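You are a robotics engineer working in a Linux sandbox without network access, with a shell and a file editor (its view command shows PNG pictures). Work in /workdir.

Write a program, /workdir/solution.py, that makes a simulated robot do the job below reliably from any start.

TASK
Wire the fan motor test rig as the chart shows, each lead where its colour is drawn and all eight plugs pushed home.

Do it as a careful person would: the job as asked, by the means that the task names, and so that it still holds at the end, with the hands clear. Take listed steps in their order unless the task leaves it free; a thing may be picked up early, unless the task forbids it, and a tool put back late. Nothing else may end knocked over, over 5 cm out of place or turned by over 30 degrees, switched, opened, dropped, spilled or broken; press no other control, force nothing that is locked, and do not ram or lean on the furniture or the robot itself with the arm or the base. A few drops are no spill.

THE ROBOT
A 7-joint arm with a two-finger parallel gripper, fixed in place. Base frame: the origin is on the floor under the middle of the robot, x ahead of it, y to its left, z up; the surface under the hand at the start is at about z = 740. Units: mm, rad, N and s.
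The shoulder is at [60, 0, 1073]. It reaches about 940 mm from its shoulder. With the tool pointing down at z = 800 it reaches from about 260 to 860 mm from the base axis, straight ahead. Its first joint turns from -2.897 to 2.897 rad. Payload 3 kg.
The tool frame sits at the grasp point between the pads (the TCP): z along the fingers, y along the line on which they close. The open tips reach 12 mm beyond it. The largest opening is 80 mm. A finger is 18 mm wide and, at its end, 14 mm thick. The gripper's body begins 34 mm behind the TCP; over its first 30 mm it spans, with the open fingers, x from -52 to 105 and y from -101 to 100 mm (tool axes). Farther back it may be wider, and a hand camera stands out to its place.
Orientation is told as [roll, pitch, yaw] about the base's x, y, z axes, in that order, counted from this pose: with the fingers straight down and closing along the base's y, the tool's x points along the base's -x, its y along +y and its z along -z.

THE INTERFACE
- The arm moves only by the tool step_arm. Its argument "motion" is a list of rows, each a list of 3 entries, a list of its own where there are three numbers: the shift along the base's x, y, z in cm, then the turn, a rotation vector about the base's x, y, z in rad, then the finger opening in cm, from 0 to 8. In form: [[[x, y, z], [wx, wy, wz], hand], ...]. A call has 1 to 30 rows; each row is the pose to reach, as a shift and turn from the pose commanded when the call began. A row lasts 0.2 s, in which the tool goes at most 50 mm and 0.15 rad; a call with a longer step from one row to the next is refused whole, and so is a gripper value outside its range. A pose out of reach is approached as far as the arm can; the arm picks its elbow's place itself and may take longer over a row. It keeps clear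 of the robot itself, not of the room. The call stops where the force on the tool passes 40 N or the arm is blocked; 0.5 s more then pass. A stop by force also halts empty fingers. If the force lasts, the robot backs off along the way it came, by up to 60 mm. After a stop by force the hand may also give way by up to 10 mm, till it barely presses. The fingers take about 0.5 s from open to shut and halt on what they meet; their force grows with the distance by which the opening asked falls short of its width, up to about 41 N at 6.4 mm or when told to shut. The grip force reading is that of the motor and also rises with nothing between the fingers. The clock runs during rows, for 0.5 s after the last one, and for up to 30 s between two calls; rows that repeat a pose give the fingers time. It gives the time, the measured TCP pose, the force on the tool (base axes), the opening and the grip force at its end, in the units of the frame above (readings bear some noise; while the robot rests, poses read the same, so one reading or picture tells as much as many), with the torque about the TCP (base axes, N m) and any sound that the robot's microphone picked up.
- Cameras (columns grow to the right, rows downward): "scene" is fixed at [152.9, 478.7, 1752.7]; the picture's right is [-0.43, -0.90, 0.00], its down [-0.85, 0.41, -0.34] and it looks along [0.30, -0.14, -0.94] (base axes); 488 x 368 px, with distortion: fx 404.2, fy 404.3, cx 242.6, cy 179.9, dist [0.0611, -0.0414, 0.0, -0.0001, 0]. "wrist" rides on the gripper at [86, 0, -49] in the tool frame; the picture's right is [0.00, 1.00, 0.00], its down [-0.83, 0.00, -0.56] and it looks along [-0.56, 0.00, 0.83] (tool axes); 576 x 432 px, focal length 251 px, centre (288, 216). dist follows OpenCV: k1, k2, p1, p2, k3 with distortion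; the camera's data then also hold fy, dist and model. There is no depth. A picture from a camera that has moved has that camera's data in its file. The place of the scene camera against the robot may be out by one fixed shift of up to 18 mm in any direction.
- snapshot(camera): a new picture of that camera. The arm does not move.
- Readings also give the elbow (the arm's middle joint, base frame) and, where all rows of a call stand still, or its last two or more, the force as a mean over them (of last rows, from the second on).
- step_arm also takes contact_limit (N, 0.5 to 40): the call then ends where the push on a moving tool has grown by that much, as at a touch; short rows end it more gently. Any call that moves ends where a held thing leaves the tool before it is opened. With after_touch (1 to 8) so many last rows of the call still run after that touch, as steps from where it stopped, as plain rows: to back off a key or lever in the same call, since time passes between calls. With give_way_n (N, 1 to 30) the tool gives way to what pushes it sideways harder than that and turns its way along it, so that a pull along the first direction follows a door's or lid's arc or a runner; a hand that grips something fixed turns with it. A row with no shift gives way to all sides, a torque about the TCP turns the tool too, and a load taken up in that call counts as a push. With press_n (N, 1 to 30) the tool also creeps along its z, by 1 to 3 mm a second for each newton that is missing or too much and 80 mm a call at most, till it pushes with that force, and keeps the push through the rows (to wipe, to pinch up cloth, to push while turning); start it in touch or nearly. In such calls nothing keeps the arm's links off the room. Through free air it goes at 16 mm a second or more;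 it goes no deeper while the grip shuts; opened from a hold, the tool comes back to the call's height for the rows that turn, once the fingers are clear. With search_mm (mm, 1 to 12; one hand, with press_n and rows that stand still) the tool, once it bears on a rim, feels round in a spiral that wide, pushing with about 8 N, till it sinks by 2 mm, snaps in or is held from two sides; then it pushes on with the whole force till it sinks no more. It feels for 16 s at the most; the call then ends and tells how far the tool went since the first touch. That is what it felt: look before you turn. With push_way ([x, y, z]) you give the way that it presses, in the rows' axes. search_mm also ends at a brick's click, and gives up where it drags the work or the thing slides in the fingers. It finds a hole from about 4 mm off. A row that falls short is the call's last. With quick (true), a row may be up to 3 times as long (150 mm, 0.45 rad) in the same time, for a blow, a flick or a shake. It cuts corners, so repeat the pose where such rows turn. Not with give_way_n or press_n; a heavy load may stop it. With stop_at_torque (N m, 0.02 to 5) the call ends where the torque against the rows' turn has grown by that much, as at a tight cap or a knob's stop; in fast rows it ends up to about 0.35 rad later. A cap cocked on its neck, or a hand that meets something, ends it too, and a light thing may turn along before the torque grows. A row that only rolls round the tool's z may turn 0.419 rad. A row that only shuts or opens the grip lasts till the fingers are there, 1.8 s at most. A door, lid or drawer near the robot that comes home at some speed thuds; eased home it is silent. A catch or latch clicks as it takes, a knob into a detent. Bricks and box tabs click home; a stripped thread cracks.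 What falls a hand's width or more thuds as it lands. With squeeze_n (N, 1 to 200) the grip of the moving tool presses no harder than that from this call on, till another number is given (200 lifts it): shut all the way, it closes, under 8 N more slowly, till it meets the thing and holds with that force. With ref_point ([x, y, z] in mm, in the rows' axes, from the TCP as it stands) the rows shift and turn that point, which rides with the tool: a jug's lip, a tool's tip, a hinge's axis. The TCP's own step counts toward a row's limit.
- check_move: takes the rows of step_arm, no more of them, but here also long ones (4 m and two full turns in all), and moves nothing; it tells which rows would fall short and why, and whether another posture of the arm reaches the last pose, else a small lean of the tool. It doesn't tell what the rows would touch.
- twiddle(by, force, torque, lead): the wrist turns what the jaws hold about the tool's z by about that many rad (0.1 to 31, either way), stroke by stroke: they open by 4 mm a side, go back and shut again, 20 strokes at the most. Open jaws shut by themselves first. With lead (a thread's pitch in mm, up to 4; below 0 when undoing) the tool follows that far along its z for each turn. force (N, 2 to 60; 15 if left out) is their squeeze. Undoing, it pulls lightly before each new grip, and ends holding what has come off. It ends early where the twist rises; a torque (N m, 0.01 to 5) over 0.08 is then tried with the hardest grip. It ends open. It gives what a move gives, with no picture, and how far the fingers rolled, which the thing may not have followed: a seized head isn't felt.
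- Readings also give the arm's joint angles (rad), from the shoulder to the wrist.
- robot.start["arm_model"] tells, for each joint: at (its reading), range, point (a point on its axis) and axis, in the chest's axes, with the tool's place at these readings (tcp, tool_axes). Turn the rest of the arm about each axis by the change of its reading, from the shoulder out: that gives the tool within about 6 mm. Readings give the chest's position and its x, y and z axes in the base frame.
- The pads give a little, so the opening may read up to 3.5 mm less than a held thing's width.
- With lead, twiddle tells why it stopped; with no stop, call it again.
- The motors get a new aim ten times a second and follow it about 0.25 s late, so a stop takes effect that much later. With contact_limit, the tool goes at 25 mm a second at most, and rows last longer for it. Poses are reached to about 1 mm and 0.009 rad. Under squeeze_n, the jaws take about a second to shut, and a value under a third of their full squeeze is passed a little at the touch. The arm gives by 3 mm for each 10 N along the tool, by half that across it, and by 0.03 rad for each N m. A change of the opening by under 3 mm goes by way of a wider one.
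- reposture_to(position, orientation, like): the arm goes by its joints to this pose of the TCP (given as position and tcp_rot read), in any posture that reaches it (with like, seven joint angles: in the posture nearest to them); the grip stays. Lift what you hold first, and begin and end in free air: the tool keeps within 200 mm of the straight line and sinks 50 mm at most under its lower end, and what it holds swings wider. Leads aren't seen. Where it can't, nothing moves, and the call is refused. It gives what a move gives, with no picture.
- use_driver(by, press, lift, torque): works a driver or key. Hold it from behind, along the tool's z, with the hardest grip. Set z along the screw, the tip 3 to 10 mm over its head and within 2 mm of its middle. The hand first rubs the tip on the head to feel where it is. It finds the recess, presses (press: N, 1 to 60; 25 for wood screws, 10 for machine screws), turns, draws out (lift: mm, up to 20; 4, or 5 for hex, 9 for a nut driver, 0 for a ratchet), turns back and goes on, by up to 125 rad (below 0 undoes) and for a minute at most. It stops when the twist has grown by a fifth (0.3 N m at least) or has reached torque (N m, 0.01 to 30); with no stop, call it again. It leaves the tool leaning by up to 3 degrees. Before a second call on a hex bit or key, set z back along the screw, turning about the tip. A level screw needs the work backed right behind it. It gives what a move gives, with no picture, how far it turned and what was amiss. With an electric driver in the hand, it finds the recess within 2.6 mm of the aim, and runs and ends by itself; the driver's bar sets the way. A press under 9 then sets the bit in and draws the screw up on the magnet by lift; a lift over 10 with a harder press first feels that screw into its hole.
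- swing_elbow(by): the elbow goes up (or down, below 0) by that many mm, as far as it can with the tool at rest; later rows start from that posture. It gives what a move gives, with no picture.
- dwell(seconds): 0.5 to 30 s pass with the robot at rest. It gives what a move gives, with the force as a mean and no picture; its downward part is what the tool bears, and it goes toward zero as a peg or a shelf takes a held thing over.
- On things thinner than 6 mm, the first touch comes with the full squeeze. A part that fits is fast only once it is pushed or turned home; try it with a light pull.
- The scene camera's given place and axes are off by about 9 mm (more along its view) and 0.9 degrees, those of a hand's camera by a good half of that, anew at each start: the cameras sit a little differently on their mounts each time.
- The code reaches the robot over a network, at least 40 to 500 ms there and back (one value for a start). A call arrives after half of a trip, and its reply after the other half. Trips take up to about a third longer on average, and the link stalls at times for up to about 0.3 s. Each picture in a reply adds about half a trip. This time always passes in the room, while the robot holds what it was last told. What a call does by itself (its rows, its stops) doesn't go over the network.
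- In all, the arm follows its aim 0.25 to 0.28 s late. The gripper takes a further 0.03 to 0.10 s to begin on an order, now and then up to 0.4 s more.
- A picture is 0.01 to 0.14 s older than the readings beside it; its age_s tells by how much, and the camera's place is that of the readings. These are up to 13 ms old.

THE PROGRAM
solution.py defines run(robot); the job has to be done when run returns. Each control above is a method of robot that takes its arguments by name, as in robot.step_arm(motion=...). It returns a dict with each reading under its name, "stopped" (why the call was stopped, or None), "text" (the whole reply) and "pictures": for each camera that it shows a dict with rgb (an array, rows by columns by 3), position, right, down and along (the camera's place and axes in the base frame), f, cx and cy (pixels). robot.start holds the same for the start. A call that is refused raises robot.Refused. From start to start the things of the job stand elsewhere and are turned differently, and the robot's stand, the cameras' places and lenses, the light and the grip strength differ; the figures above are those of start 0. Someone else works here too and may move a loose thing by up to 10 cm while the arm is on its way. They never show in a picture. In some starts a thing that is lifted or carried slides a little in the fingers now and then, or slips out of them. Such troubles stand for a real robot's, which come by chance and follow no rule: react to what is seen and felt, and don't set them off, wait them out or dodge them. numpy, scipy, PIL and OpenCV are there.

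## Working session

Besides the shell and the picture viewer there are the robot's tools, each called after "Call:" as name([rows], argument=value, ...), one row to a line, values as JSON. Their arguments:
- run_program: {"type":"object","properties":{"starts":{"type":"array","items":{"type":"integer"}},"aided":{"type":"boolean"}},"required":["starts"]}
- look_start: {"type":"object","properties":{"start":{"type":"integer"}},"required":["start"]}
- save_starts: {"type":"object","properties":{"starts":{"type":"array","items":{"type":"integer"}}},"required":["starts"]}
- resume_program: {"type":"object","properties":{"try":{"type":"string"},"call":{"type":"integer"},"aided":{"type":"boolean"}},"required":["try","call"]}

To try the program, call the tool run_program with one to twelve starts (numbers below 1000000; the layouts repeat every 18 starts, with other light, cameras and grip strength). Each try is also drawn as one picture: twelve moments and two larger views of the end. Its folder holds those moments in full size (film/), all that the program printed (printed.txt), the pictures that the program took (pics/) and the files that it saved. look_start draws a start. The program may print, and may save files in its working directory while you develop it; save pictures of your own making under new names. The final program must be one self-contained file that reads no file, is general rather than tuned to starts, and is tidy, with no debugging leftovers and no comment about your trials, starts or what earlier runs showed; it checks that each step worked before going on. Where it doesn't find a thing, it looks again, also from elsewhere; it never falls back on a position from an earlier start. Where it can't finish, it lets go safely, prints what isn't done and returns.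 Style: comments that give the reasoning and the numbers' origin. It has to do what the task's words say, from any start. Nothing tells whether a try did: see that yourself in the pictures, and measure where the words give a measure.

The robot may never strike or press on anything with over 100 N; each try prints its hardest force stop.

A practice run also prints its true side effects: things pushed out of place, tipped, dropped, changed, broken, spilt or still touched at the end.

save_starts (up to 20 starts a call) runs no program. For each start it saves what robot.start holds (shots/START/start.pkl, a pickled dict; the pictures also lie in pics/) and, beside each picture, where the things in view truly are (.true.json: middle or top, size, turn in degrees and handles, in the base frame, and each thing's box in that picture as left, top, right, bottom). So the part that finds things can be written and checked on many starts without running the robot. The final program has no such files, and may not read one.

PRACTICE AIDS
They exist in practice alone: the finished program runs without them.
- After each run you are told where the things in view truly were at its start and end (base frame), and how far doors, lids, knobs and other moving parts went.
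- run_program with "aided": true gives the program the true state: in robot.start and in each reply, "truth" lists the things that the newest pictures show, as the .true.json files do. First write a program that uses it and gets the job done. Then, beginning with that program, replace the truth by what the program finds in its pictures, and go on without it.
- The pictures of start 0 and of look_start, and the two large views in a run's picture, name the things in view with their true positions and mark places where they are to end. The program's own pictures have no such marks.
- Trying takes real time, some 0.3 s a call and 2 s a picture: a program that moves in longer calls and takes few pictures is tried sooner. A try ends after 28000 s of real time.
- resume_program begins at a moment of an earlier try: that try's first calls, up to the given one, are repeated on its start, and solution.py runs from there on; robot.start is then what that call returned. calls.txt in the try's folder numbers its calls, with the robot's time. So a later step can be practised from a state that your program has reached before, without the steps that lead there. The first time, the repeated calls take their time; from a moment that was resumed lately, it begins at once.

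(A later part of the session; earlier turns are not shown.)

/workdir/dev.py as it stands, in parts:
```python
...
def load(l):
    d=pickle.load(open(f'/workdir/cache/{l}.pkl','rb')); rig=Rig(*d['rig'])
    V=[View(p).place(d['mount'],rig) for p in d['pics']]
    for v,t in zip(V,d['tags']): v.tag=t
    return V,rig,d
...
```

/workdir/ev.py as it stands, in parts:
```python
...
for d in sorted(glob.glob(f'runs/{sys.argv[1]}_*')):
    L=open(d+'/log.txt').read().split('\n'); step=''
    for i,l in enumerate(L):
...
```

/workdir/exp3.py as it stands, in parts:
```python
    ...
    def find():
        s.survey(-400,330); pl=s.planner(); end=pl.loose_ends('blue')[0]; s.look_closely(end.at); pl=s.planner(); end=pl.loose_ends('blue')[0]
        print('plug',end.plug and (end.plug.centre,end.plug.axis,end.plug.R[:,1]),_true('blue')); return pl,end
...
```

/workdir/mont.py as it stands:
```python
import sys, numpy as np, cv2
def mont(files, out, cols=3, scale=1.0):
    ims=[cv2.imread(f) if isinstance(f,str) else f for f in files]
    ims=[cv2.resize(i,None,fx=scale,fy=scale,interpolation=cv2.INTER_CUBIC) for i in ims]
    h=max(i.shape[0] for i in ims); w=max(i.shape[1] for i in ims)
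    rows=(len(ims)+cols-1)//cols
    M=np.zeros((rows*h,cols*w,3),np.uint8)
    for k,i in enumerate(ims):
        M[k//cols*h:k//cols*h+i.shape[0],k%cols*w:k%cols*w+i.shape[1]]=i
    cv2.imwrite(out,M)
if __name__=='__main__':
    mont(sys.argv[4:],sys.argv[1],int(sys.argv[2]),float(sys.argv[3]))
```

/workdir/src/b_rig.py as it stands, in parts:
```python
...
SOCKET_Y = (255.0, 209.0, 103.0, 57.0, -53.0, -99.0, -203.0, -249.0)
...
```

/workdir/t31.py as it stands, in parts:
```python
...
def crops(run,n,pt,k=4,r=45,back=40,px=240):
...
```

```bash
cd /workdir && cat src/g_room.py src/z_debug.py
```

```text
def lattice(*axes):
    return np.stack(np.meshgrid(*axes, indexing="ij"), -1).reshape(-1, len(axes))


def finger_points(opening):
    """Points on both fingers, in the tool's frame."""
    xs = np.linspace(-9, 9, 5)
    one = np.vstack([lattice(xs, np.linspace(0, 14, 4), [12, 5, -2, -9]), lattice(xs[::2], [10, 20], [-19]),
                     lattice(xs[::2], [12, 25], [-28])]) + [0, opening / 2, 0]
    return np.vstack([one, one * [1, -1, 1]])


def body_points():
    """Points on the gripper's body, its camera and the wrist, in the tool's frame.

    The spans are the task's; the corners were found by touching the table at a slant."""
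    ys, ring = np.linspace(-101, 101, 21), np.linspace(0, 2 * np.pi, 24, endpoint=False)
    section = [(x, -34) for x in np.linspace(-32, 32, 7)]
    section += [(-43, -40), (-53, -46), (-53, -65), (-53, -90), (32, -50), (32, -70), (32, -90)]
    camera = [(70, -48), (80, -42), (93, -46), (100, -52), (105, -59), (114, -70), (112, -88), (70, -75), (50, -90)]
    return np.array([(x, y, z) for x, z in section for y in ys]
                    + [(x, y, z) for x, z in camera for y in (-17, -6, 6, 17)]
                    + [(60 * np.cos(a), 60 * np.sin(a), z) for a in ring for z in (-110, -140, -180, -230, -290)])


BODY = body_points()
PLUG_POINTS = np.vstack([lattice(np.linspace(-17, 17, 18), np.linspace(-7, 7, 8), [-7, 7]),
                         lattice(np.linspace(-17, 17, 18), [-7, 7], np.linspace(-7, 7, 8)),
                         lattice([-17, 17], np.linspace(-7, 7, 8), np.linspace(-7, 7, 8)),
                         lattice(np.linspace(17, 35, 10), [-1, 1], [-1, 1]),
                         lattice([SLEEVE_X - 2, SLEEVE_X + 2], np.linspace(7, 16, 6), [-2, 2])])


def posed(points, p, R):
    """Points of the tool's frame, at one pose or at many."""
    return points @ np.swapaxes(R, -1, -2) + p[..., None, :]


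class Relief:
    """A map of how high things stand. The hand comes down and goes up straight, so it
    is free wherever all its points are above this map."""

    LOW, SIZE = np.array([-440.0, -600.0]), (420, 620)

    def __init__(self, points=np.zeros((0, 3)), floor=None):
        self.map = np.zeros(self.SIZE, "f4") if floor is None else floor.map.copy()
        np.maximum.at(self.map, self.cells(points), points[:, 2])
        self.wide = cv2.dilate(self.map, np.ones((7, 7), "u1"))
        self.near = cv2.dilate(self.map, cv2.getStructuringElement(cv2.MORPH_CROSS, (3, 3)))

    def cells(self, points):
        index = np.clip(np.round((points[..., :2] - self.LOW) / CELL), 0, np.array(self.SIZE) - 1).astype(int)
        return index[..., 0], index[..., 1]

    def above(self, points, wide=False):
        """How far points are above it, allowing 2 mm to the sides, or 6 if wide."""
        return points[..., 2] - (self.wide if wide else self.near)[self.cells(points)]

    def brushed(self, points):
        """The share of the points that are in or under something."""
        cells = self.cells(points)
        return (ramp(self.map[cells] - points[..., 2], -1.5, 1.5) * (self.map[cells] > 0)).mean(-1)

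    def clearance(self, p, R, opening):
        """The room under the fingers and under the rest of the hand."""
        return (self.above(posed(finger_points(opening), p, R)).min(-1),
                self.above(posed(BODY, p, R), wide=True).min(-1))


def fixed_relief():
    """The rig, with a berth round what may not be touched: switch, motor, chart and wall."""
    points = lattice(*(low + CELL * np.arange(n) for low, n in zip(Relief.LOW, Relief.SIZE)), [0.0])
    x, y = points[:, 0], points[:, 1]
    points[:, 2] = np.max([ground(points),
                           85 * (np.hypot(x - 70, y - 233) < 22),
                           100 * (np.hypot(x - 69, y + 76) < 34), 122 * (np.hypot(x - 69, y + 76) < 9),
                           # The chart leans back from just behind the boxes, wherever it stands.
                           np.clip(2.5 * (x - 100), 0, 330) * (np.abs(y) < 340),
                           1000 * ((y < TABLE_Y[0] + 2) | (x > TABLE_X[1] - 5))], 0)
    return Relief(points)


FIXED = fixed_relief()


class Scene:
    """What has been seen of the leads."""

    def __init__(self):
        self.clouds = {colour: np.zeros((0, 3)) for colour in COLOURS}
        self.loose, self.seated = [], {}
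        self.pinched = set()               # sockets in which a plug has failed to go home

    def update(self, views, low, high):
        """Replace what is known between two corners with what these views show there."""
        def within(points, rim=0):
            return ((points[..., :2] >= np.add(low[:2], rim)) & (points[..., :2] < np.add(high[:2], -rim))).all(-1)

        for colour, points in carve(views, low, high).items():
            self.clouds[colour] = np.vstack([self.clouds[colour][~within(self.clouds[colour])], points])
            found = [plug for plug in self.plugs(colour) if plug.proud]
            for plug in [*self.seated.values(), *found]:
                points = points[~plug.holds(points, 8.0)]
            # A plug that the border cuts is better known from before.
            found += [plug for plug in find_plugs(colour, points, views) if within(plug.centre, 12)]
            found += [plug for plug in self.plugs(colour) if not within(plug.centre, 12)
                      and not any(np.linalg.norm(plug.centre - other.centre) < 15 for other in found)]
            left = 2 - sum(plug.colour == colour for plug in self.seated.values())
            self.loose = [plug for plug in self.loose if plug.colour != colour] + found[:left]

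    def unseen(self, views, y_low, y_high):
        """The sockets between these limits in which the views don't show the plug that should be there."""
        def votes(plug):
            near = [view for view in views if abs(view.t[1] - plug.centre[1]) < 200]
            return votes_for(near, plug.colour, plug.at(np.linspace(-11, 9, 6)[None], 0, 0)).mean() if near else 1

        return [socket for socket, plug in self.seated.items() if y_low < plug.centre[1] < y_high and votes(plug) < -0.25]

    def forget(self, plug):
        self.loose = [other for other in self.loose if other is not plug]
        self.seated = {socket: other for socket, other in self.seated.items() if other is not plug}

    def plugs(self, colour):
        return [plug for plug in self.loose if plug.colour == colour]

    def all_plugs(self):
        return [*self.loose, *self.seated.values()]

    def covered(self, socket, but=None):
        """Whether a cable lies where a plug in this socket would come down on it."""
        off = np.vstack([points for colour, points in self.clouds.items() if colour != but]) - MARKS[socket]
        return ((np.hypot(off[:, 0], off[:, 1]) < HALF[1] + 2) & (off[:, 2] > 0) & (off[:, 2] < 25)).sum() > 4

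    def taken(self, socket, but=None):
        """Whether a plug that isn't home stands in this socket or lies on it."""
        return any(plug.holds(MARKS[socket] + 10 * UP, 7.0) for plug in self.loose if plug is not but)

    def buried(self, colour, beads):
        """Whether another loose lead lies across this one at any of these beads."""
        done = [plug.colour for plug in self.seated.values()]
        others = [points for name, points in self.clouds.items() if name != colour and done.count(name) < 2]
        return (Relief(np.vstack([np.zeros((0, 3)), *others])).above(beads) < -3).sum() > 1

    def firm(self, but=None):
        """The relief of the rig and of the plugs that have been made out well."""
        plugs = [plug for plug in self.all_plugs() if plug is not but and plug.known]
        return Relief(np.vstack([np.zeros((0, 3))] + [plug.at(*PLUG_POINTS.T) for plug in plugs]), FIXED)

    def soft(self, colours=COLOURS):
        """The relief of the cables, without the excess that carving leaves round plugs."""
        points = np.vstack([self.clouds[colour] for colour in colours])
        for plug in self.all_plugs():
            if plug.known:
                points = points[~plug.holds(points, 3.0) & ~plug.holds(points - 7 * UP, 1.0)]
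        return Relief(points)

import time as _time, pickle as _pickle, traceback as _tb
np.set_printoptions(precision=1, suppress=True, linewidth=200)
_T0=_time.time(); _LOG=[]; _J=[None]; _N=[0]; _TRUTH={}; _OUT=open('log.txt','w'); _RT={}
_BGR=dict(red=(40,40,255),yellow=(0,210,230),blue=(255,110,30),black=(0,0,0))
def _say(*a):
    j=_J[0]; print('[%d %.0fs]'%(_N[0],j.arm.reply.get('time',0) if j else 0),*a,file=_OUT,flush=True)
class _Robot:
    def __init__(s,r): s._r=r; s.start=r.start; s.Refused=r.Refused
    def __getattr__(s,n):
        f=getattr(s._r,n)
        def g(**k):
            t=_time.time(); r=f(**k); _N[0]+=1; e=_RT.setdefault(n,[0,0]); e[0]+=1; e[1]+=_time.time()-t
            if r.get('truth'): _TRUTH['t']=r['truth']
            if n=='step_arm' and (r['stopped'] or 'heard' in r['text']) and 'press_n' not in k:
                _say('   stop:','CONTACT' if 'changed by as much' in (r['stopped'] or '') else (r['stopped'] or '')[:70],r.get('heard',''),'F',r['force'],'w',r['grip_width'])
            if n=='check_move' and 'would fall short' in r: _say('   check:',r['text'][:300].replace('\n',' '))
            return r
        return g
def _desc(s):
    if not s: return '-'
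    arm=_J[0].arm
    h,t,_=arm.angles(s.p,s.R); o='%s %s c%.1f at%s h%d t%d'%(s.kind,s.colour,s.cost,np.round(s.at).astype(int),np.degrees(h),np.degrees(np.linalg.norm(t)))
    if s.kind!='fetch': o+=' a%d q%.2f s%.1f'%(round(np.degrees(slant_of(s.hold))),s.plug.quality,s.plug.sure)
    if s.kind=='connect': o+=' sock%d'%s.socket
    if s.kind=='fetch': o+=' hang%d(hid%d) end%s pz%.1f spot%s'%(s.hang,s.end.hidden,np.round(s.end.at).astype(int),s.p[2],s.spot[:2])
    return o
def _true(colour):
    rig=_J[0].arm.rig
    return [((np.array(o['centre'])-[*rig.t[:2],740])@rig.R,o['tilt']) for o in _TRUTH.get('t',[]) if o['name'].startswith(colour) and 'plug' in o['name']]
def _err(plug):
    T=_true(plug.colour)
    if not T: return ''
    c,t=min(T,key=lambda x:np.linalg.norm(x[0]-plug.at(9,4.5,0)))
    return 'err%s dt%d'%(plug.at(9,4.5,0)-c,np.degrees(np.arccos(np.clip(-plug.axis[2],-1,1)))-t)
def _draw(j,step=None):
    im=np.full((460,950,3),235,'u1'); f=lambda p:tuple(int(x) for x in (475-p[1],155-p[0]))
    for n,b in SOLIDS.items():
        a=np.array(b).T; cv2.rectangle(im,f(a[0]),f(a[1]),(150,190,150),1)
    for y in SOCKET_Y: cv2.circle(im,f([0,y]),3,(150,190,150),1)
    for c,P in j.scene.clouds.items():
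        P=P[np.argsort(P[:,2])]; k=np.minimum(P[:,2:]/130,.7); col=np.array(_BGR[c])*(1-k)+k*np.array((255,255,255) if c!='black' else (255,0,255))
        u,v=np.clip(475-P[:,1],0,948).astype(int),np.clip(155-P[:,0],0,458).astype(int)
        for a in (0,1):
            for b in (0,1): im[v+a,u+b]=col
    for p in j.scene.all_plugs():
        col=(0,160,0) if p.known else (160,160,160)
        cv2.line(im,f(p.at(-17,0,0)),f(p.tip),col,2); cv2.line(im,f(p.at(6,0,0)),f(p.at(6,16,0)),col,2)
    if step:
        for sgn in (-1,1): cv2.line(im,f(step.p+step.R@[-9,sgn*12,5]),f(step.p+step.R@[9,sgn*12,5]),(255,0,255),3)
        to=step.spot if step.kind=='fetch' else SOCKETS[step.socket] if step.kind=='connect' else step.p
        cv2.arrowedLine(im,f(step.p),f(to),(255,0,255),1,tipLength=0.05)
        if step.kind=='fetch': cv2.line(im,f(to),f(step.rest),(255,0,255),1)
    cv2.putText(im,'%d %s'%(_N[0],step.kind if step else ''),(10,25),0,.8,(0,0,0),2)
    cv2.imwrite('plan%04d.png'%_N[0],im)
def _wrap(cls,name,before=None,after=None):
    f=getattr(cls,name)
    def g(s,*a,**k):
        if before: before(s,*a,**k)
        r=f(s,*a,**k)
        if after: after(s,r,*a,**k)
        return r
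    setattr(cls,name,g)
_SUM=[]
def _state(j):
    return dict(rig=j.arm.rig.pose,mount=j.arm.mount,clouds={c:P.astype('i2') for c,P in j.scene.clouds.items()},failures=list(j.failures),detours=dict(j.detours),wiring=j.wiring,
      loose=[(p.colour,p.centre,p.R,p.quality,p.sure) for p in j.scene.loose],seated={k:(p.colour,p.centre,p.R,p.quality,p.sure) for k,p in j.scene.seated.items()})
def _b(s,step):
    _say('STEP',_desc(step),_err(step.plug) if step.kind!='fetch' else ''); _draw(s,step); _LOG.append(('state',_N[0],_state(s))); _SUM.append('%s%s'%(step.kind[0].upper(),step.colour[:3]))
def _a(s,r,step):
    _say('  ->',r,'q',np.array(s.arm.reply['joint angles'])); _SUM[-1]+='' if r else '!%d'%_N[0]
for _n in ('fetch','lay_out','connect','pull_out'): _wrap(Job,_n,_b,_a)
_wrap(Planner,'choose',None,lambda s,r,like=None:_say('rough' if like is None else 'fine ',_desc(r)) if like is None or r is None or np.linalg.norm(r.at-like.at)>55 else None)
_wrap(Job,'take',None,lambda s,r,step,*a:_say('  take',r,'w',s.arm.width,'off',s.arm.measured()[0]-step.p))
_wrap(Job,'unwind',lambda s:_say('  unwind',s.arm.p,np.array(s.arm.reply['joint angles'])))
_wrap(Job,'set_down',lambda s,*a:_say('  set_down',s.arm.p,'w',s.arm.width))
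_wrap(Job,'sees',None,lambda s,r,*a:None if r else _say('  not seen'))
def _held(s,step):
    R=s.arm.R@step.hold[1].T; p=Plug(step.colour,s.arm.p-R@step.hold[0],R); T=_true(p.colour)
    if not T: return ''
    rig=s.arm.rig; o=min([o for o in _TRUTH['t'] if o['name'].startswith(p.colour) and 'plug' in o['name']],key=lambda o:np.linalg.norm((np.array(o['centre'])-[*rig.t[:2],740])@rig.R-p.centre))
    return '%s dt%d'%(np.round((p.at(9,4.5,0)-(np.array(o['centre'])-[*rig.t[:2],740])@rig.R)@R).astype(int),np.degrees(np.arccos(np.clip(-p.axis[2],-1,1)))-o['tilt'])
_ck=Job.check_hold
def _h(s,step):
    h0=step.hold; r=_ck(s,step); h1=step.hold; step.hold=h0; e0=_held(s,step); step.hold=h1
    _say('  held',r,'w',s.arm.width,e0,'>',_held(s,step),'' if e0 else 'fix%s a%d'%(h1[0]-h0[0],np.degrees(slant_of(h1)-slant_of(h0))))
    _LOG.append(('held',_N[0],step.colour,h0,s.arm.width,_TRUTH.get('t'))); return r
Job.check_hold=_h
_wrap(Job,'insert',None,lambda s,r,step:_say('  insert',r))
_wrap(Job,'press_home',None,lambda s,r,k:_say('  HOME',k,r,_HH[0],'light %.1f'%_HH[1],'true',[round(float(c[2]),1) for c,t in sum((_true(c) for c in COLOURS),[]) if np.hypot(c[0],c[1]-SOCKET_Y[k])<12]))
_HH=[0,0]
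_wrap(Job,'draw_taut',lambda s,*a:_say('  TAUT'))
_wrap(Job,'arc_over',lambda s,*a:_say('  ARC'))
_cs=caught_side
def caught_side(v,plain):
    r=_cs(v,plain); n=int((plain&(edge_strength(v)>.04)).sum())
    if n>35: _say('  CAUGHT' if r else '  edges',r,n)
    return r
_wrap(Job,'shed',lambda s,*a:_say('  SHED'))
_wrap(Job,'step_aside',lambda s,*a:_say('  ASIDE',a))
_wrap(Job,'straighten',lambda s,*a:_say('  STRAIGHTEN'))
_wrap(Job,'turn_to_front',None,lambda s,r,p:_say('  TWIST',r,'left %d'%np.degrees(np.arctan2(p.R[1,1],-p.R[0,1]))))
_wrap(Job,'sweep',lambda s,*a:_say('  SWEEP'))
_wrap(Job,'lay_plug',None,lambda s,r,step:_say('  laid',r,np.round(s.arm.p[:2]),'h%d'%np.degrees(s.arm.angles(s.arm.p,s.arm.R)[0])))
_wrap(Job,'carry_to',None,lambda s,r,places,f:_say('  carry_to FAILED',len(places)) if not r else _say('  seat h%d c%.1f'%(np.degrees(s.arm.angles(r.p,r.R)[0]),r.cost)) if hasattr(r,'frame') else None)
_wrap(Arm,'press',None,lambda s,r,f,**k:None if f<5 else _say('  P%d z%.1f F%d'%(f,s.p[2],s.reply['force'][2]),s.reply.get('heard',''),np.round(s.reply.get('the tool went since the first touch',[])).astype(int) if k else ''))
def _g(s,r,*poses,**k):
    if 'stop_at_torque' in k: _say('  torque',np.array(s.reply['torque'])*10,s.reply['stopped'])
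    if k.get('contact_limit')==25: _HH[0]='%.1f F%d'%(s.measured()[0][2]-98.3,s.reply['force'][2])
    if not r and not s.reply['stopped']: _say('   short',s.p,'wanted',poses[-1][0] if poses else None,np.array(s.reply['joint angles']))
_wrap(Arm,'go',None,_g)
_wrap(Arm,'picture',None,lambda s,r:(_LOG.append(('pic',_N[0],s.width)),_HH.__setitem__(1,s.p[2]-98.3)))
_wrap(Scene,'update',None,lambda s,r,views,low,high:_LOG.append(('update',_N[0],len(views),low,high,_TRUTH.get('t'))))
_wrap(Job,'read_wiring',None,lambda s,r:_say('wiring',s.wiring))
_cal=calibrate
def calibrate(*a):
    r=_cal(*a); _say('agree',r[2]); return r
_init=Job.__init__
def _i(s,robot): _init(s,robot); _J[0]=s
Job.__init__=_i
_CAP=[99,99]
_pl=Job.look_closely
def _lc(s,p):
    if len(_SUM)>=_CAP[0] or sum('!' in x for x in _SUM)>=_CAP[1]: raise Stuck('cap')
    return _pl(s,p)
Job.look_closely=_lc
_run=run
def run(robot):
    try: _run(_Robot(robot))
    except Exception: print(_tb.format_exc()[-900:])
    j=_J[0]; _draw(j); _LOG.append(('state',_N[0],_state(j))); _pickle.dump(_LOG,open('log.pkl','wb'))
    _say(_RT,_time.process_time())
    print('seated',len(j.scene.seated),' '.join(_SUM),'| calls',_N[0],'sim %d real %d'%(j.arm.reply['time'],_time.time()-_T0))
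```

```bash
cd /workdir && cat src/f_arm.py src/a_base.py
```

```text
# From the arm's model: the shoulder, the sixth joint's place behind the TCP and beside
# the tool's axis, the two long links, and the fifth axis' angle to the forearm.
SHOULDER = np.array([60.0, 0.0, 1073.0])
WRIST_BACK, WRIST_ASIDE = 207.0, 88.0
UPPER_ARM, FOREARM, FOREARM_KINK = 326.6, 392.8, 0.21
# The last joint's range is centred this far to the left of the way the arm points.
MID_HEADING, HEADING_RANGE = np.pi / 4, 2.86
BEND_BACK = 0.35                           # of the 0.58 rad that the sixth joint has


class Arm:
    """Moves the tool and takes pictures; all poses are in the rig's frame."""

    def __init__(self, robot):
        self.robot, self.reply = robot, robot.start
        self.opening, self.mount = 80.0, np.zeros(6)
        self.use(Rig(0, 0, 0, 0))

    def use(self, rig):
        self.rig, self.bias = rig, np.zeros(3)
        self.shoulder = (SHOULDER - rig.t) @ rig.R
        self.p, self.R = self.measured()

    def measured(self):
        R = Rotation.from_euler("xyz", self.reply["tcp_rot"]).as_matrix() @ TOOL_DOWN
        return (np.array(self.reply["position"]) - self.rig.t) @ self.rig.R + self.bias, self.rig.R.T @ R

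    def wrist(self, p, R):
        """With the elbow up: how far the hand is bent down from the forearm, how far to the
        left, and the distance from shoulder to wrist."""
        out = p - WRIST_BACK * R[..., 2] - self.shoulder
        ahead = unit(out * [1, 1, 0])
        forward, left = (ahead * R[..., 2]).sum(-1), np.cross(ahead, R[..., 2])[..., 2]
        lean = np.arctan2(forward, -R[..., 2, 2])
        joint = (ahead * out).sum(-1) + 1j * out[..., 2] - WRIST_ASIDE * np.exp(1j * lean) * np.sqrt(1 - left ** 2)
        span = np.abs(joint)
        fold = np.arccos(np.clip((FOREARM ** 2 + span ** 2 - UPPER_ARM ** 2) / (2 * FOREARM * span), -1, 1))
        return np.pi / 2 + np.angle(joint) - fold - FOREARM_KINK - lean, np.arcsin(left), span

    def forearm_roll(self, p, R):
        """How far the forearm has to turn over; the wrist itself bends back a little."""
        down, left, _ = self.wrist(p, R)
        return np.arctan2(left, down + BEND_BACK)

    def mid_heading(self, p, R):
        out = p - self.shoulder
        return np.arctan2(out[..., 1], out[..., 0]) + MID_HEADING - self.forearm_roll(p, R)

    def angles(self, p, R):
        """Heading and tilt vector of poses, and the last joint's angle from mid range."""
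        lean = np.cross(-UP, R[..., 2])
        tilt = unit(lean) * np.arctan2(np.linalg.norm(lean, axis=-1), -R[..., 2, 2])[..., None]
        side = Rotation.from_rotvec(-tilt).apply(np.array(R[..., 1]))
        middle = self.mid_heading(p, R)
        off = (np.arctan2(-side[..., 0], side[..., 1]) - middle + np.pi) % (2 * np.pi) - np.pi
        return middle + off, tilt, off

    def upright(self, p, R, at):
        """Axes that point straight down at another place, turned as little as the wrist allows."""
        middle = self.mid_heading(at, TOOL_DOWN)
        return tool_axes(np.clip(self.angles(p, R)[0], middle - HEADING_RANGE + 0.6, middle + HEADING_RANGE - 0.6))

    def half_rolled(self, p, R):
        """Axes on the way to these, with the hand leaning sideways. Straight forwards, it would
        run into the wrist's stop; by this way round the forearm turns over instead."""
        tilt = self.angles(p, R)[1]
        return yawed(np.copysign(0.9, self.forearm_roll(p, R))) @ turn(0.85 * unit(tilt) - tilt) @ R

    def strain(self, p, R):
        """0 for poses that are well within reach, over 1 for those beyond it."""
        down, left, span = self.wrist(p, R)
        stretch = (span - UPPER_ARM - FOREARM + 45) / 40
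        twist = (np.abs(self.angles(p, R)[2]) - HEADING_RANGE + 0.7) / 0.55
        # The forearm turns by 164 degrees at most, so the hand can't bend far straight back.
        back = np.minimum((-down - 0.15) / 0.35, (0.45 - np.abs(left)) / 0.36)
        return np.maximum(np.maximum(stretch, twist), np.maximum(back, 0))

    @property
    def wound(self):
        """Whether the elbow or the forearm has turned far aside, which brings joints near their ends."""
        joints = self.reply["joint angles"]
        return abs(joints[2]) > 0.8 or abs(joints[4]) > 1.3

    def steps(self, poses, length, angle, start=None):
        """Poses along straight lines through the given ones, at most so far apart."""
        out, (p0, R0) = [], start or (self.p, self.R)
        for p1, R1 in poses:
            (h0, t0, _), (h1, t1, _) = self.angles(p0, R0), self.angles(p1, R1)
            swing = np.hypot(h1 - h0, 1.1 * np.linalg.norm(t1 - t0)) * (1 + 0.15 * np.linalg.norm(t1 - t0))
            count = max(1, int(np.ceil(max(np.linalg.norm(p1 - p0) / length, swing / angle))))
            out += [(p0 + s * (p1 - p0), turn(t0 + s * (t1 - t0)) @ tool_axes(h0 + s * (h1 - h0)))
                    for s in np.arange(1, count + 1) / count]
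            p0, R0 = p1, R1
        return out

    def rows(self, poses):
        rows, last = [], np.array([0.0, 0.0, 0.0, 1.0])
        for p, R in poses:
            # The quaternion keeps its sign, so that the vectors go on smoothly past half a turn.
            quaternion = Rotation.from_matrix(R @ self.R.T).as_quat()
            last = quaternion * np.copysign(1, quaternion @ last)
            vector = unit(last[:3]) * 2 * np.arctan2(np.linalg.norm(last[:3]), last[3])
            rows.append([(self.rig.R @ (p - self.p) / 10).tolist(), (self.rig.R @ vector).tolist(), self.opening / 10])
        return rows

    def can(self, poses):
        """Whether the arm, from where it is, gets through all these poses."""
        return "would fall short" not in self.robot.check_move(motion=self.rows(self.steps(poses, 400, 0.9)[:30]))

    def go(self, *poses, step=45.0, rest=0, **options):
        """Move through the poses, by step mm a row at most. False if the move ended early."""
        todo = self.steps(poses or [(self.p, self.R)], step, 0.14)
        todo += todo[-1:] * rest
        while todo:
            # 20 rows turn by less than half a turn, so that their vectors are unambiguous.
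            count = 20 if np.linalg.norm(turn_of(todo[:20][-1][1] @ self.R.T)) > 1.0 else 30
            part, todo = todo[:count], todo[count:]
            self.reply = self.robot.step_arm(motion=self.rows(part), **options)
            p, R = self.measured()
            if (self.reply["stopped"] or np.linalg.norm(p - part[-1][0]) > 9
                    or np.linalg.norm(turn_of(R @ part[-1][1].T)) > 0.07):
                self.p, self.R = p, R
                return False
            self.p, self.R = part[-1]
        return True

    def shift(self, by, **options):
        return self.go((self.p + by, self.R), **options)

    def grip(self, opening):
        """Set the fingers' opening and give the width that they come to."""
        self.opening = opening
        # A stop by force halts the fingers too.
        self.go(rest=3) or self.go(rest=3)
        return self.width

    @property
    def width(self):
        return self.reply["grip_width"]

    @property
    def force(self):
        return np.array(self.reply["force"]) @ self.rig.R

    def press(self, force, search=None):
        """Push straight down with this force, feeling round for a hole if asked. True at a snap."""
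        options = {"search_mm": search} if search else {}
        self.reply = self.robot.step_arm(motion=self.rows([(self.p, self.R)] * 10), press_n=force,
                                         push_way=[0, 0, -1], **options)
        self.p, self.R = self.measured()
        return "snap" in self.reply["text"]

    def picture(self):
        """A placed view from the hand; it also corrects where the tool is taken to be."""
        view = View(self.robot.snapshot(camera="wrist")["pictures"]["wrist"]).place(self.mount, self.rig)
        self.bias = self.bias + view.tool_p - self.measured()[0]
        self.p, self.R = view.tool_p, view.tool_R
        return view

    def unwind(self, p):
        """Come to p, pointing down, with the elbow up and the wrist in mid range."""
        target = self.rig.to_base(p)
        bearing = float(np.arctan2(target[1] - SHOULDER[1], target[0] - SHOULDER[0]))
        try:
            self.reply = self.robot.reposture_to(position=target.tolist(), orientation=[0.0, 0.0, bearing],
                                                 like=[bearing, 0.2, 0.0, 2.2, 0.0, 0.75, 0.8])
        except self.robot.Refused:
            return False
        self.p, self.R = self.measured()
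        return True
from collections import Counter
from functools import cache
from itertools import product, takewhile
from types import SimpleNamespace

import cv2
import numpy as np
from scipy import ndimage
from scipy.optimize import least_squares
from scipy.sparse import csgraph
from scipy.spatial import cKDTree
from scipy.spatial.transform import Rotation

UP = np.array([0.0, 0.0, 1.0])
TOOL_DOWN = np.diag([-1.0, 1.0, -1.0])     # the tool's axes at tcp_rot = 0
TABLE_Z = 740.0                            # from the task; refined with the rig


def unit(v):
    v = np.asarray(v, float)
    return v / (np.linalg.norm(v, axis=-1, keepdims=True) + 1e-12)


# The hand camera in the tool's frame, as the task gives it.
CAMERA_AT = np.array([86.0, 0.0, -49.0])
CAMERA_AXES = unit([[0, 1, 0], [-0.827, 0, -0.562], [-0.562, 0, 0.827]]).T


def turn(vector):
    return Rotation.from_rotvec(vector).as_matrix()


def turn_of(matrix):
    return Rotation.from_matrix(matrix).as_rotvec()


def yawed(angle):
    return turn(np.multiply.outer(angle, UP))


def tool_axes(heading, pitch=0.0):
    """Tool axes; at heading 0 the camera is on the robot's side, and pitch > 0 lifts it."""
    return yawed(heading) @ turn(np.multiply.outer(pitch, [0, 1, 0])) @ TOOL_DOWN


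class View:
    """A picture with its camera's pose (columns of R: right, down, along)."""

    def __init__(self, picture):
        self.rgb = np.ascontiguousarray(picture["rgb"][..., :3], np.uint8)
        axes = np.array([picture[k] for k in ("right", "down", "along")], float).T
        u, _, vt = np.linalg.svd(axes)
        self.told = (u @ vt, np.array(picture["position"], float))
        self.R, self.t = self.told
        # Pixel centres lie at half numbers in the given cx and cy.
        self.K = np.array([[picture["f"], 0, picture["cx"] - 0.5],
                           [0, picture.get("fy", picture["f"]), picture["cy"] - 0.5], [0, 0, 1]])
        if picture.get("dist") is not None:
            self.rgb = cv2.undistort(self.rgb, self.K, np.array(picture["dist"], float))
        self.size = self.rgb.shape[1::-1]

    def place(self, mount, rig):
        """Apply the mount's error (turn, shift) and go into the rig's frame."""
        R, t = rig.R.T @ self.told[0], rig.R.T @ (self.told[1] - rig.t)
        self.R, self.t = R @ turn(mount[:3]), t + R @ mount[3:]
        # The told pose is steadier than the TCP's reading, so the tool is taken from it.
        self.tool_R = R @ CAMERA_AXES.T
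        self.tool_p = t - self.tool_R @ CAMERA_AT
        return self

    def project(self, points):
        c = (np.asarray(points, float) - self.t) @ self.R @ self.K.T
        return c[..., :2] / np.maximum(c[..., 2:], 1e-3)

    def depth(self, points):
        return (np.asarray(points, float) - self.t) @ self.R[:, 2]

    def rays(self, pixels):
        pixels = np.asarray(pixels, float)
        xy = (pixels - self.K[:2, 2]) / self.K[[0, 1], [0, 1]]
        return np.concatenate([xy, np.ones_like(xy[..., :1])], -1) @ self.R.T

    def flatten(self, image, origin, col_step, row_step, size, border=0):
        """Resample an image of this view on a plane's grid (size: columns, rows)."""
        H = self.K @ self.R.T @ np.column_stack([col_step, row_step, origin - self.t])
        out = cv2.warpPerspective(image, H, size, flags=cv2.INTER_LINEAR | cv2.WARP_INVERSE_MAP,
                                  borderValue=(border,) * 4)
        if min(H[2] @ [c, r, 1] for c in (0, size[0]) for r in (0, size[1])) < 1:
            behind = H[2, 0] * np.arange(size[0]) + H[2, 1] * np.arange(size[1])[:, None] + H[2, 2] < 1
            out[behind] = border
        return out


def ramp(value, low, high):
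    """0 at low, 1 at high, straight between."""
    return np.clip((value - low) / (high - low), 0, 1)
```

```bash
cd /workdir && python lh.py 026 77 | head -60; echo ------; python lh.py 026 86 | head -60; cat t31.py
```

```text
77 45 C yel c1.0 at[-31 -10 38] h91 t17 a-15 q0.7 s2.3 sock0; w13.4; seat h186 c1.0; P15 z84.1 snap [0 -1 -7]; unw; w13.6; torque [-0.3 -0.7 -0.4]; TWIST T left 0; TWIST F! left 0; H0.7; IN
77 129 F red c3.3 at[-144 348 11] h187 t0 g65(hid0); w2.7; dn[-211 145 30]
77 174 C red c2.9 at[-128 309 9] h-25 t30 a55 q0.6 s4.0 sock1; w13.4; seat h35 c2.0; P15 z82.0 snap [-2 -2 -18]; w13.6; torque [-1 -0.2 0.4]; X[-1,-2,-3]; ASIDE (np.float64(-1.0),); TWIST T left 0; TWIST F! lef
77 254 F red c3.4 at[-156 152 24] h175 t0 g74(hid0); w2.4; dn[-200 -20 30]
77 305 C red c2.2 at[-158 30 7] h56 t21 a-68 q0.7 s1.9 sock2; w13.1; seat h167 c2.2; X[3,0,0]; P15 z87.3 snap [0 0 -7]; w13.4; torque [-0.6 0.7 -0.1]; TWIST T left 0; TWIST F! left 0; H0.7; IN
77 383! C yel c3.5 at[-19 313 7] h-31 t30 a-60 q0.6 s1.2 sock4; X[-1,0,3]; HARD40; w0.1
77 435 F blue c3.5 at[-83 -208 39] h-12 t0 g60(hid0); w2.7; dn[-199 -192 30]
77 477! C blue c1.6 at[-181 -228 8] h33 t23 a-68 q0.7 s1.2 sock6; w13.6; seat h-174 c1.1; P15 z83.6 [-1 -2 -13]; P28 z80.4 snap; unw; TWIST F! left -6; H3.2; insert F!
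77 543! C blue c-1.0 at[0 -203 72] h6 t0 a0 q1.0 s1.0 sock6; w13.5; pop; seat h6 c0.0; SWEEP; X[2,0,-1]; P15 z82.0 [0 -1 -12]; P28 z78.9; X[2,3,0]; TWIST F! left -6; H4.7; insert F!
77 621! C blue c-0.3 at[0 -203 74] h96 t0 a0 q1.0 s1.0 sock6; w13.5; seat h96 c0.0; SWEEP; P15 z88.5 [-1 -1 -3]; P28 z87.1; X[0,1,2]; TWIST F! left -6; H4.3; insert F!
77 700! C blue c0.0 at[0 -203 73] h-83 t0 a0 q1.0 s1.0 sock6; w13.5; seat h-83 c0.0; SWEEP; P15 z86.6 [-2 -2 -3]; P28 z85.3; TWIST F! left -6; snap; H4.3; insert F!
77 778! C blue c0.4 at[0 -203 73] h6 t29 a30 q1.0 s1.0 sock6; w13.7; pop; seat h6 c0.0; SWEEP; P15 z82.2 [-1 -1 -14]; P28 z80.4 snap; TWIST F! left -6; H3.9; insert F!
77 855! C blue c1.4 at[0 -203 73] h96 t29 a-30 q1.0 s1.0 sock6; w13.5; pop; seat h90 c0.5; SWEEP; P15 z86.2 [-2 0 -3]; P28 z84.7 snap; TWIST F! left 0; H4.0; insert F!
77 933! C blue c1.4 at[0 -203 73] h155 t29 a-30 q1.0 s1.0 sock6; w17.6; pop; seat h156 c0.3; SWEEP; X[0,-1,2]; P15 z87.7 [1 0 -6]; P28 z80.7 snap; TWIST F! left 24; H3.6; insert F!
77 1012! C blue c1.2 at[0 -203 73] h-36 t0 a0 q1.0 s1.0 sock6; w13.5; pop; seat h0 c0.2; SWEEP; P15 z80.0 [1 0 -3]; P28 z78.1; TWIST F! left 0; H4.2; insert F!
77 1090! C blue c2.3 at[0 -203 73] h180 t0 a0 q1.0 s1.0 sock6; w13.5; seat h150 c0.7; SWEEP; P15 z74.9 [-1 -1 -13]; P28 z72.8; X[3,0,0]; TWIST F! left 29; H4.2; insert F!
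77 1169! C blue c1.7 at[0 -203 73] h59 t0 a0 q1.0 s1.0 sock6; w13.3; seat h83 c0.1; SWEEP; X[-2,0,1]; X[0,-2,0]; P15 z88.0 [-2 -1 -3]; P28 z85.4 snap; TWIST F! left 6; H2.2; insert F!
77 1246! C blue c2.8 at[0 -203 71] h-108 t29 a-30 q1.0 s1.0 sock6; w13.4; pop; seat h-108 c0.5; SWEEP; X[0,-1,-2]; P15 z86.1 [0 2 -3]; P28 z84.6; TWIST F! left 18; H4.5; insert F!
77 1324! C blue c2.8 at[0 -203 73] h-30 t29 a30 q1.0 s1.0 sock6; w13.5; seat h-6 c0.1; SWEEP; P15 z74.0 [0 0 -3]; P28 z72.7; TWIST F! left 6; H4.5; insert F!
------
86 45 C yel c0.4 at[-64 160 40] h0 t16 a-15 q0.6 s1.7 sock0; w13.7; seat h162 c0.9; X[2,-1,1]; P15 z82.6 snap [0 0 -6]; unw; TWIST F! left 18; H-0.3; IN
86 117 C black c0.7 at[-85 -116 39] h103 t15 a-15 q0.4 s0.9 sock7; w13.6; seat h150 c0.4; SWEEP; P15 z79.8 snap [0 0 -6]; TWIST F! left 29; H-0.2; IN
86 207! C red c2.3 at[-118 344 7] h-48 t13 a-76 q0.7 s1.9 sock1; w13.2; seat h174 c1.8; P15 z84.9 [-1 2 -3]; P28 z83.2; X[2,-1,0]; w13.5; torque [-1.1 1.4 0]; TWIST T left 0; TWIST F! left 0; H2.1; insert F!
86 282! C red c0.1 at[0 209 71] h0 t0 a0 q1.0 s1.0 sock1; w13.8; seat h0 c0.0; SWEEP; P15 z82.8 [-1 0 -13]; P28 z80.5 snap; TWIST F! left 0; H2.2; insert F!
86 360! C red c0.5 at[0 209 71] h180 t14 a-15 q1.0 s1.0 sock1; w13.5; pop; seat h180 c0.0; SWEEP; P15 z79.8 [0 0 -8]; P28 z78.8; X[-1,-1,2]; TWIST F! left 0; H2.6; insert F!
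86 441 C red c0.9 at[0 209 72] h90 t0 a0 q1.0 s1.0 sock1; w13.1; seat h90 c0.1; SWEEP; X[0,2,0]; P15 z86.8 [0 1 -3]; P28 z83.2 snap; TWIST F! left 0; H-0.1; IN
86 524! F blue c4.8 at[-51 -135 47] h-11 t0 g51(hid0); w3.0; X[0,0,3]; dn[-178 46 54] X[0,0,2]
86 574! C blue c2.6 at[-172 59 11] h-21 t27 a55 q0.5 s1.6 sock5; X[-1,-1,2]; w12.9; seat h17 c1.4; P15 z98.0 [3 -5 -4]; P15 z94.8 [6 1 -4]; P28 z85.9; P15 z85.5 [-1 6 -1]; P28 z79.6; insert F!; laid T [-192 -50
86 653 C blue c2.6 at[-200 -30 7] h129 t14 a-76 q0.6 s1.7 sock5; w13.5; seat h-174 c2.8; P15 z82.6 snap [0 0 -6]; w13.5; torque [-0.3 0.2 -0.4]; TWIST T left -74; TWIST F! left -74; H-0.3; IN
86 736 L black c6.0 at[-108 -365 7] h34 t0 a90 q0.5 s1.6; w13.5; laid T [-181 -54] h149
86 794! F blue c5.8 at[57 -181 72] h-135 t24 g150(hid0); w2.7; X[0,4,-1]; dn[-115 -290 152]
86 841! F red c6.2 at[-76 79 67] h27 t0 g195(hid0); w2.8; X[0,3,-1]; dn[-145 53 146]
86 888 F red c4.3 at[-99 118 49] h62 t0 g76(hid0); w3.1; dn[-186 5 30]
86 936! C red c3.1 at[-204 51 7] h7 t35 a55 q0.6 s1.6 sock2; take F! w 79.5 off [0.5 -2 117.1]
86 981! C red c3.2 at[-204 56 7] h189 t14 a-76 q0.6 s1.8 sock2; w2.7
86 1033! C yel c4.8 at[-45 0 30] h174 t12 a-45 q0.6 s1.4 sock4; take F! w 79.5 off [1.8 1.7 92.6]
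86 1082! C yel c6.2 at[-45 0 30] h175 t13 a-45 q0.6 s1.4 sock4; w13.5; seat h138 c0.6; P15 z93.6 [5 -2 -6]; P28 z66.8; P15 z66.9 [-5 2 0]; P28 z66.8; P15 z67.0 [-1 2 -2]; P28 z66.9; insert F!; X[0,-1,2]; carry_
86 1163! C black c2.0 at[-191 -193 7] h47 t21 a-68 q0.5 s2.2 sock3; w13.4; seat h167 c1.9; P15 z83.7 [-6 -3 -15]; P28 z82.1; w13.5; torque [0.6 0.2 -0.4]; TWIST T left 0; TWIST F! left 0; snap; H3.7; insert F!
# t31.py RUN_S n "x,y,z" [k] [r]: crops around a point from the k last pictures before call n that see it best
from dev import *
def crops(run,n,pt,k=4,r=45,back=40,px=240):
    R=Replay(run); out=[]
    for m in R.last(n,back):
        v=R.raw(m).place(R.mount,R.rig); q=v.project(pt); d=v.depth(pt)
        if d>20 and (q>20).all() and (q<np.array(v.size)-20).all():
            if hand_mask(v,R.width[m])[int(q[1]),int(q[0])]: continue
            out.append((d,m,v,q))
    out=sorted(sorted(out,key=lambda x:x[0]-.0*x[1])[:k],key=lambda x:x[1]); ims=[]
    for d,m,v,q in out:
        up=unit(v.project(pt+10*UP)-q); s=r*v.K[0,0]/d/(px/2); rt=np.array([-up[1],up[0]])
        M=np.column_stack([rt*s,-up*s,q-(rt*s-up*s)*px/2])
        im=cv2.warpAffine(v.rgb[...,::-1],M,(px,px),flags=cv2.INTER_CUBIC|cv2.WARP_INVERSE_MAP)
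        im=np.clip(255*(im/255.)**.7,0,255).astype('u1')
        cv2.putText(im,str(m),(3,15),0,.5,(0,255,0),1); ims.append(im)
    return np.hstack(ims+[np.zeros((px,px,3),'u1')]*(k-len(ims)))
if __name__=='__main__':
    rows=[]
    for a in sys.argv[1:]:
        run,n,pt,*rest=a.split(':'); rows.append(crops(run,int(n),np.array(eval(pt),float),5,*map(int,rest)))
    cv2.imwrite('v/a.png',np.vstack(rows))
```

```bash
cd /workdir && python t31.py 026_77:543:0,-203,62:50:45 026_77:700:0,-203,62:50:45 026_77:1090:0,-203,62:50:45 026_86:282:0,209,62:50:45 026_86:360:0,209,62:50:45 && ls runs/026_start77 | head -50
```

```text
calls.txt
film
film.png
log.pkl
log.txt
pics
plan0045.png
plan0129.png
plan0174.png
plan0254.png
plan0305.png
plan0383.png
plan0435.png
plan0477.png
plan0543.png
plan0621.png
plan0700.png
plan0778.png
plan0855.png
plan0933.png
plan1012.png
plan1090.png
plan1169.png
plan1246.png
plan1324.png
plan1397.png
printed.txt
solution.py
```

View /workdir/v/a.png

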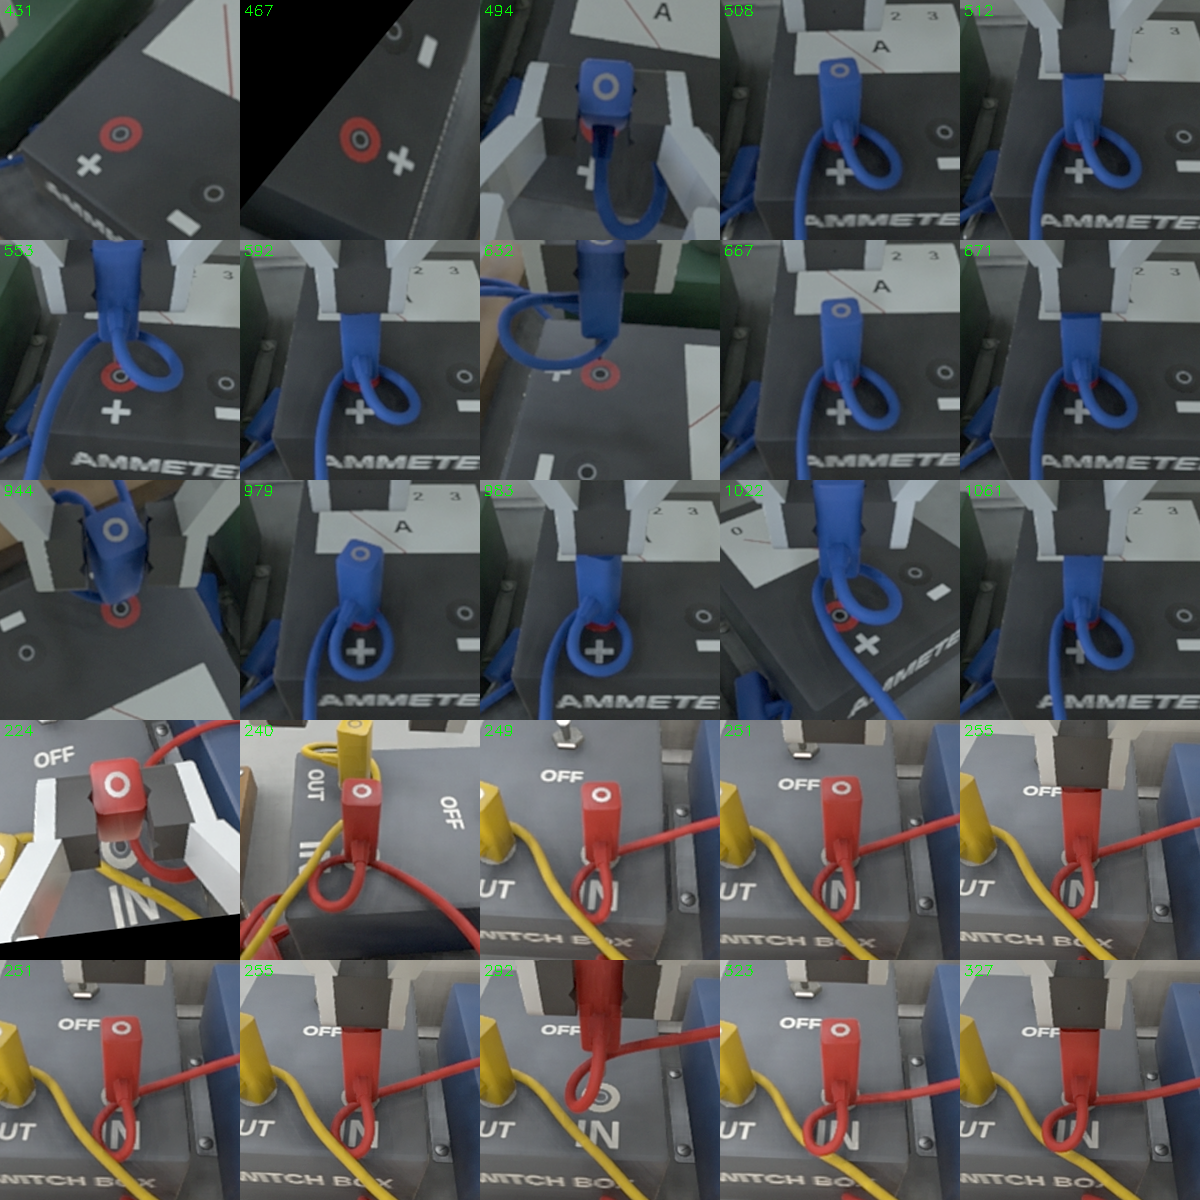

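```bash
cd /workdir && cat dev.py && cat > t41.py <<'E'
# list first-time insertions and their result; crops for proud ones
import glob,re,sys
from t31 import *
rows=[];tot=0
for d in sorted(glob.glob('runs/02[36]_start*')+glob.glob('runs/018_start*')):
    try: L=open(d+'/log.txt').read().split('\n')
    except: continue
    run=d[5:].replace('start',''); step=None; last={}
    for l in L:
        m=re.match(r'\[(\d+) \d+s\] STEP (\w+) (\w+) .*',l)
        if m: step=l; seen=False
        m=re.match(r'\[(\d+) \d+s\]\s+HOME (\d) (\w+) (\S+) F\S+ light (\S+) true \[(.*)\]',l)
        if m and step and 'connect' in step and not seen and 'sock'+m[2] in step:
            seen=True; k=int(m[2]); tr=[float(x) for x in m[6].split(',') if x.strip()]
            re_=' q1.00' in step
            bad=m[3]=='False' or (tr and min(tr)>61.5)
            if not re_: tot+=1
            if bad and not re_: rows.append((run,int(m[1]),k,step.split()[4],m[5],tr,step[step.find('at['):][:60]))
print(tot,len(rows))
for r in rows: print(r)
import pickle; pickle.dump(rows,open('cache/proud.pkl','wb'))
E
python t41.py
```

```text
import glob,pickle,json,time,sys,os
for _f in sorted(glob.glob('/workdir/src/[a-y]_*.py')): exec(compile(open(_f).read(),_f,'exec'))
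from mont import mont
np.set_printoptions(precision=2,suppress=True,linewidth=200)
def load(l):
    d=pickle.load(open(f'/workdir/cache/{l}.pkl','rb')); rig=Rig(*d['rig'])
    V=[View(p).place(d['mount'],rig) for p in d['pics']]
    for v,t in zip(V,d['tags']): v.tag=t
    return V,rig,d
BGR=dict(red=(40,40,255),yellow=(0,210,230),blue=(255,110,30),black=(0,0,0))
def plan_img(cloud,s=1.0):
    im=np.full((int(460*s),int(950*s),3),235,'u1')
    f=lambda p:np.stack([(475-p[...,1])*s,(155-p[...,0])*s],-1)
    for n,b in SOLIDS.items():
        a=f(np.array(b).T).astype(int); cv2.rectangle(im,tuple(a[0]),tuple(a[1]),(150,190,150),1)
    for y in SOCKET_Y: cv2.circle(im,tuple(f(np.array([0,y])).astype(int)),3,(150,190,150),1)
    A=[(p,c) for c,P in cloud.items() for p in P]; A.sort(key=lambda x:x[0][2])
    for p,c in A:
        q=f(p).astype(int); k=min(p[2]/130,.7); col=tuple(float(x) for x in np.array(BGR[c])*(1-k)+k*np.array((255,255,255) if c!='black' else (255,0,255)))
        cv2.rectangle(im,tuple(q-int(s*.9)),tuple(q+int(s*.9)),col,-1)
    return im,f
class Replay:
    def __init__(s,d):
        s.d=d if '/' in d else glob.glob(f'/workdir/runs/{d.split("_")[0]}_start{d.split("_")[1]}')[0]
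        s.L=pickle.load(open(s.d+'/log.pkl','rb'))
        F=sorted((f for f in glob.glob(s.d+'/pics/*_wrist.png') if '/000_' not in f),key=lambda f:int(os.path.basename(f).split('_')[0]))
        P=[x for x in s.L if x[0]=='pic']; s.files={x[1]:f for x,f in zip(P,F)}; s.width={x[1]:x[2] for x in P}
        s.states={x[1]:x[2] for x in s.L if x[0]=='state'}; st=s.states[max(s.states)]
        s.rig,s.mount=Rig(*st['rig']),st['mount']; s.updates={x[1]:x[2:] for x in s.L if x[0]=='update'}
    def raw(s,n):
        j=json.load(open(s.files[n][:-3]+'json')); j['rgb']=cv2.imread(s.files[n])[...,::-1]; return View(j)
    def view(s,n): return read_colours(s.raw(n).place(s.mount,s.rig),s.width[n])
    def last(s,n,k): return [m for m in s.files if m<=n][-k:]
    def group(s,n):
        n=max(m for m in s.updates if m<=n); k,low,high,T=s.updates[n]; return [s.view(m) for m in s.last(n,k)],low,high
    def scene(s,n):
        st=s.states[max(m for m in s.states if m<=n)]; sc=Scene(); sc.clouds={c:P.astype(float) for c,P in st['clouds'].items()}
        def mk(p): q=Plug(*p[:4]); q.sure=p[4]; return q
        sc.loose=[mk(p) for p in st['loose']]; sc.seated={k:mk(p) for k,p in st['seated'].items()}
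        class F: start=dict(tcp_rot=[0,0,0],position=[200,400,1000])
        arm=Arm(F); arm.use(s.rig)
        return Planner(arm,sc,st['wiring'],st['failures'],Counter(st.get('detours',{})))
    def bgr(s,n): return cv2.imread(s.files[n])
def draw_plug(im,v,p,col=(0,255,0),k=1):
    for q in v.project(outline(p,v.t)[0]): cv2.circle(im,tuple(((q+.5)*k).astype(int)),1,col,-1)
    for a,b in ((p.at(17,0,0),p.tip),(p.at(6,7,0),p.at(6,16,0))): cv2.line(im,*[tuple(((v.project(x)+.5)*k).astype(int)) for x in (a,b)],col,1)
127 16
('023_1', 147, 4, 'yellow', '-25.8', [], 'at[ -9 319   7] h113 t34 a55 q0.70 s1.7 sock4 err[1.7 0.1 0.')
('023_12', 460, 0, 'yellow', '3.5', [64.0], 'at[-167  227   16] h0 t39 a55 q0.54 s1.2 sock0 err[-0.2 -1. ')
('023_12', 1266, 3, 'black', '2.4', [63.0], 'at[-208  -25    7] h24 t13 a-76 q0.56 s1.4 sock3 err[-0.3 -1')
('023_12', 1447, 3, 'black', '3.6', [64.0], 'at[-183  -58   14] h46 t40 a30 q0.63 s0.6 sock3 err[-0.9 -1.')
('023_17', 474, 3, 'black', '3.5', [63.0], 'at[-188 -134    7] h17 t13 a-76 q0.49 s1.5 sock3 err[-0.4  0')
('023_17', 688, 7, 'black', '-23.8', [], 'at[-165   93    7] h-44 t14 a-76 q0.57 s1.5 sock7 err[-0.3  ')
('023_17', 927, 7, 'black', '-23.1', [], 'at[-164 -113    7] h-68 t14 a-76 q0.55 s0.4 sock7 err[-1.9 -')
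('023_4', 507, 6, 'blue', '2.5', [63.0], 'at[-151 -119    8] h33 t30 a55 q0.72 s1.8 sock6 err[ 1.  -1.')
('023_9', 1280, 1, 'red', '1.4', [63.0], 'at[-191  234    7] h206 t13 a-76 q0.70 s2.0 sock1 err[ 0.7  ')
('026_73', 332, 7, 'black', '2.2', [63.0], 'at[-163 -235    9] h75 t20 a-76 q0.60 s0.8 sock7 err[ 0.8  0')
('026_73', 1023, 3, 'black', '2.9', [64.0], 'at[-177  -94    7] h-32 t13 a-76 q0.53 s2.2 sock3 err[-0.2  ')
('026_77', 513, 6, 'blue', '3.2', [63.0], 'at[-181 -228    8] h33 t23 a-68 q0.71 s1.2 sock6 err[-1.4 -0')
('026_78', 1040, 7, 'black', '3.0', [63.0], 'at[-208  -86    7] h52 t21 a-68 q0.54 s1.2 sock7 err[ 0.8 -1')
('026_81', 1362, 6, 'blue', '2.5', [64.0], 'at[-275 -162   15] h-36 t15 a-60 q0.70 s1.6 sock6 err[ 0.4 -')
('026_86', 256, 1, 'red', '2.1', [64.0], 'at[-118  344    7] h-48 t13 a-76 q0.70 s1.9 sock1 err[-0.1  ')
('026_86', 1209, 3, 'black', '3.7', [64.0], 'at[-191 -193    7] h47 t21 a-68 q0.55 s2.2 sock3 err[-0.6  2')
```

```bash
cd /workdir && cat > t42.py <<'E'
from t31 import *
rows=pickle.load(open('cache/proud.pkl','rb'))
ims=[]
for run,n,k,c,h,tr,s in rows:
    if not tr: continue
    try: im=crops(run,n,np.array([0,SOCKET_Y[k],62.]),3,55,4,200)
    except Exception as e: print(run,e); continue
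    cv2.putText(im,run+' '+c,(3,195),0,.5,(0,255,255),1); ims.append(im)
if len(ims)%2: ims.append(0*ims[0])
cv2.imwrite('v/a.png',np.vstack([np.hstack(ims[i:i+2]) for i in range(0,len(ims),2)]))
E
python t42.py
```

```text
(no output)
```

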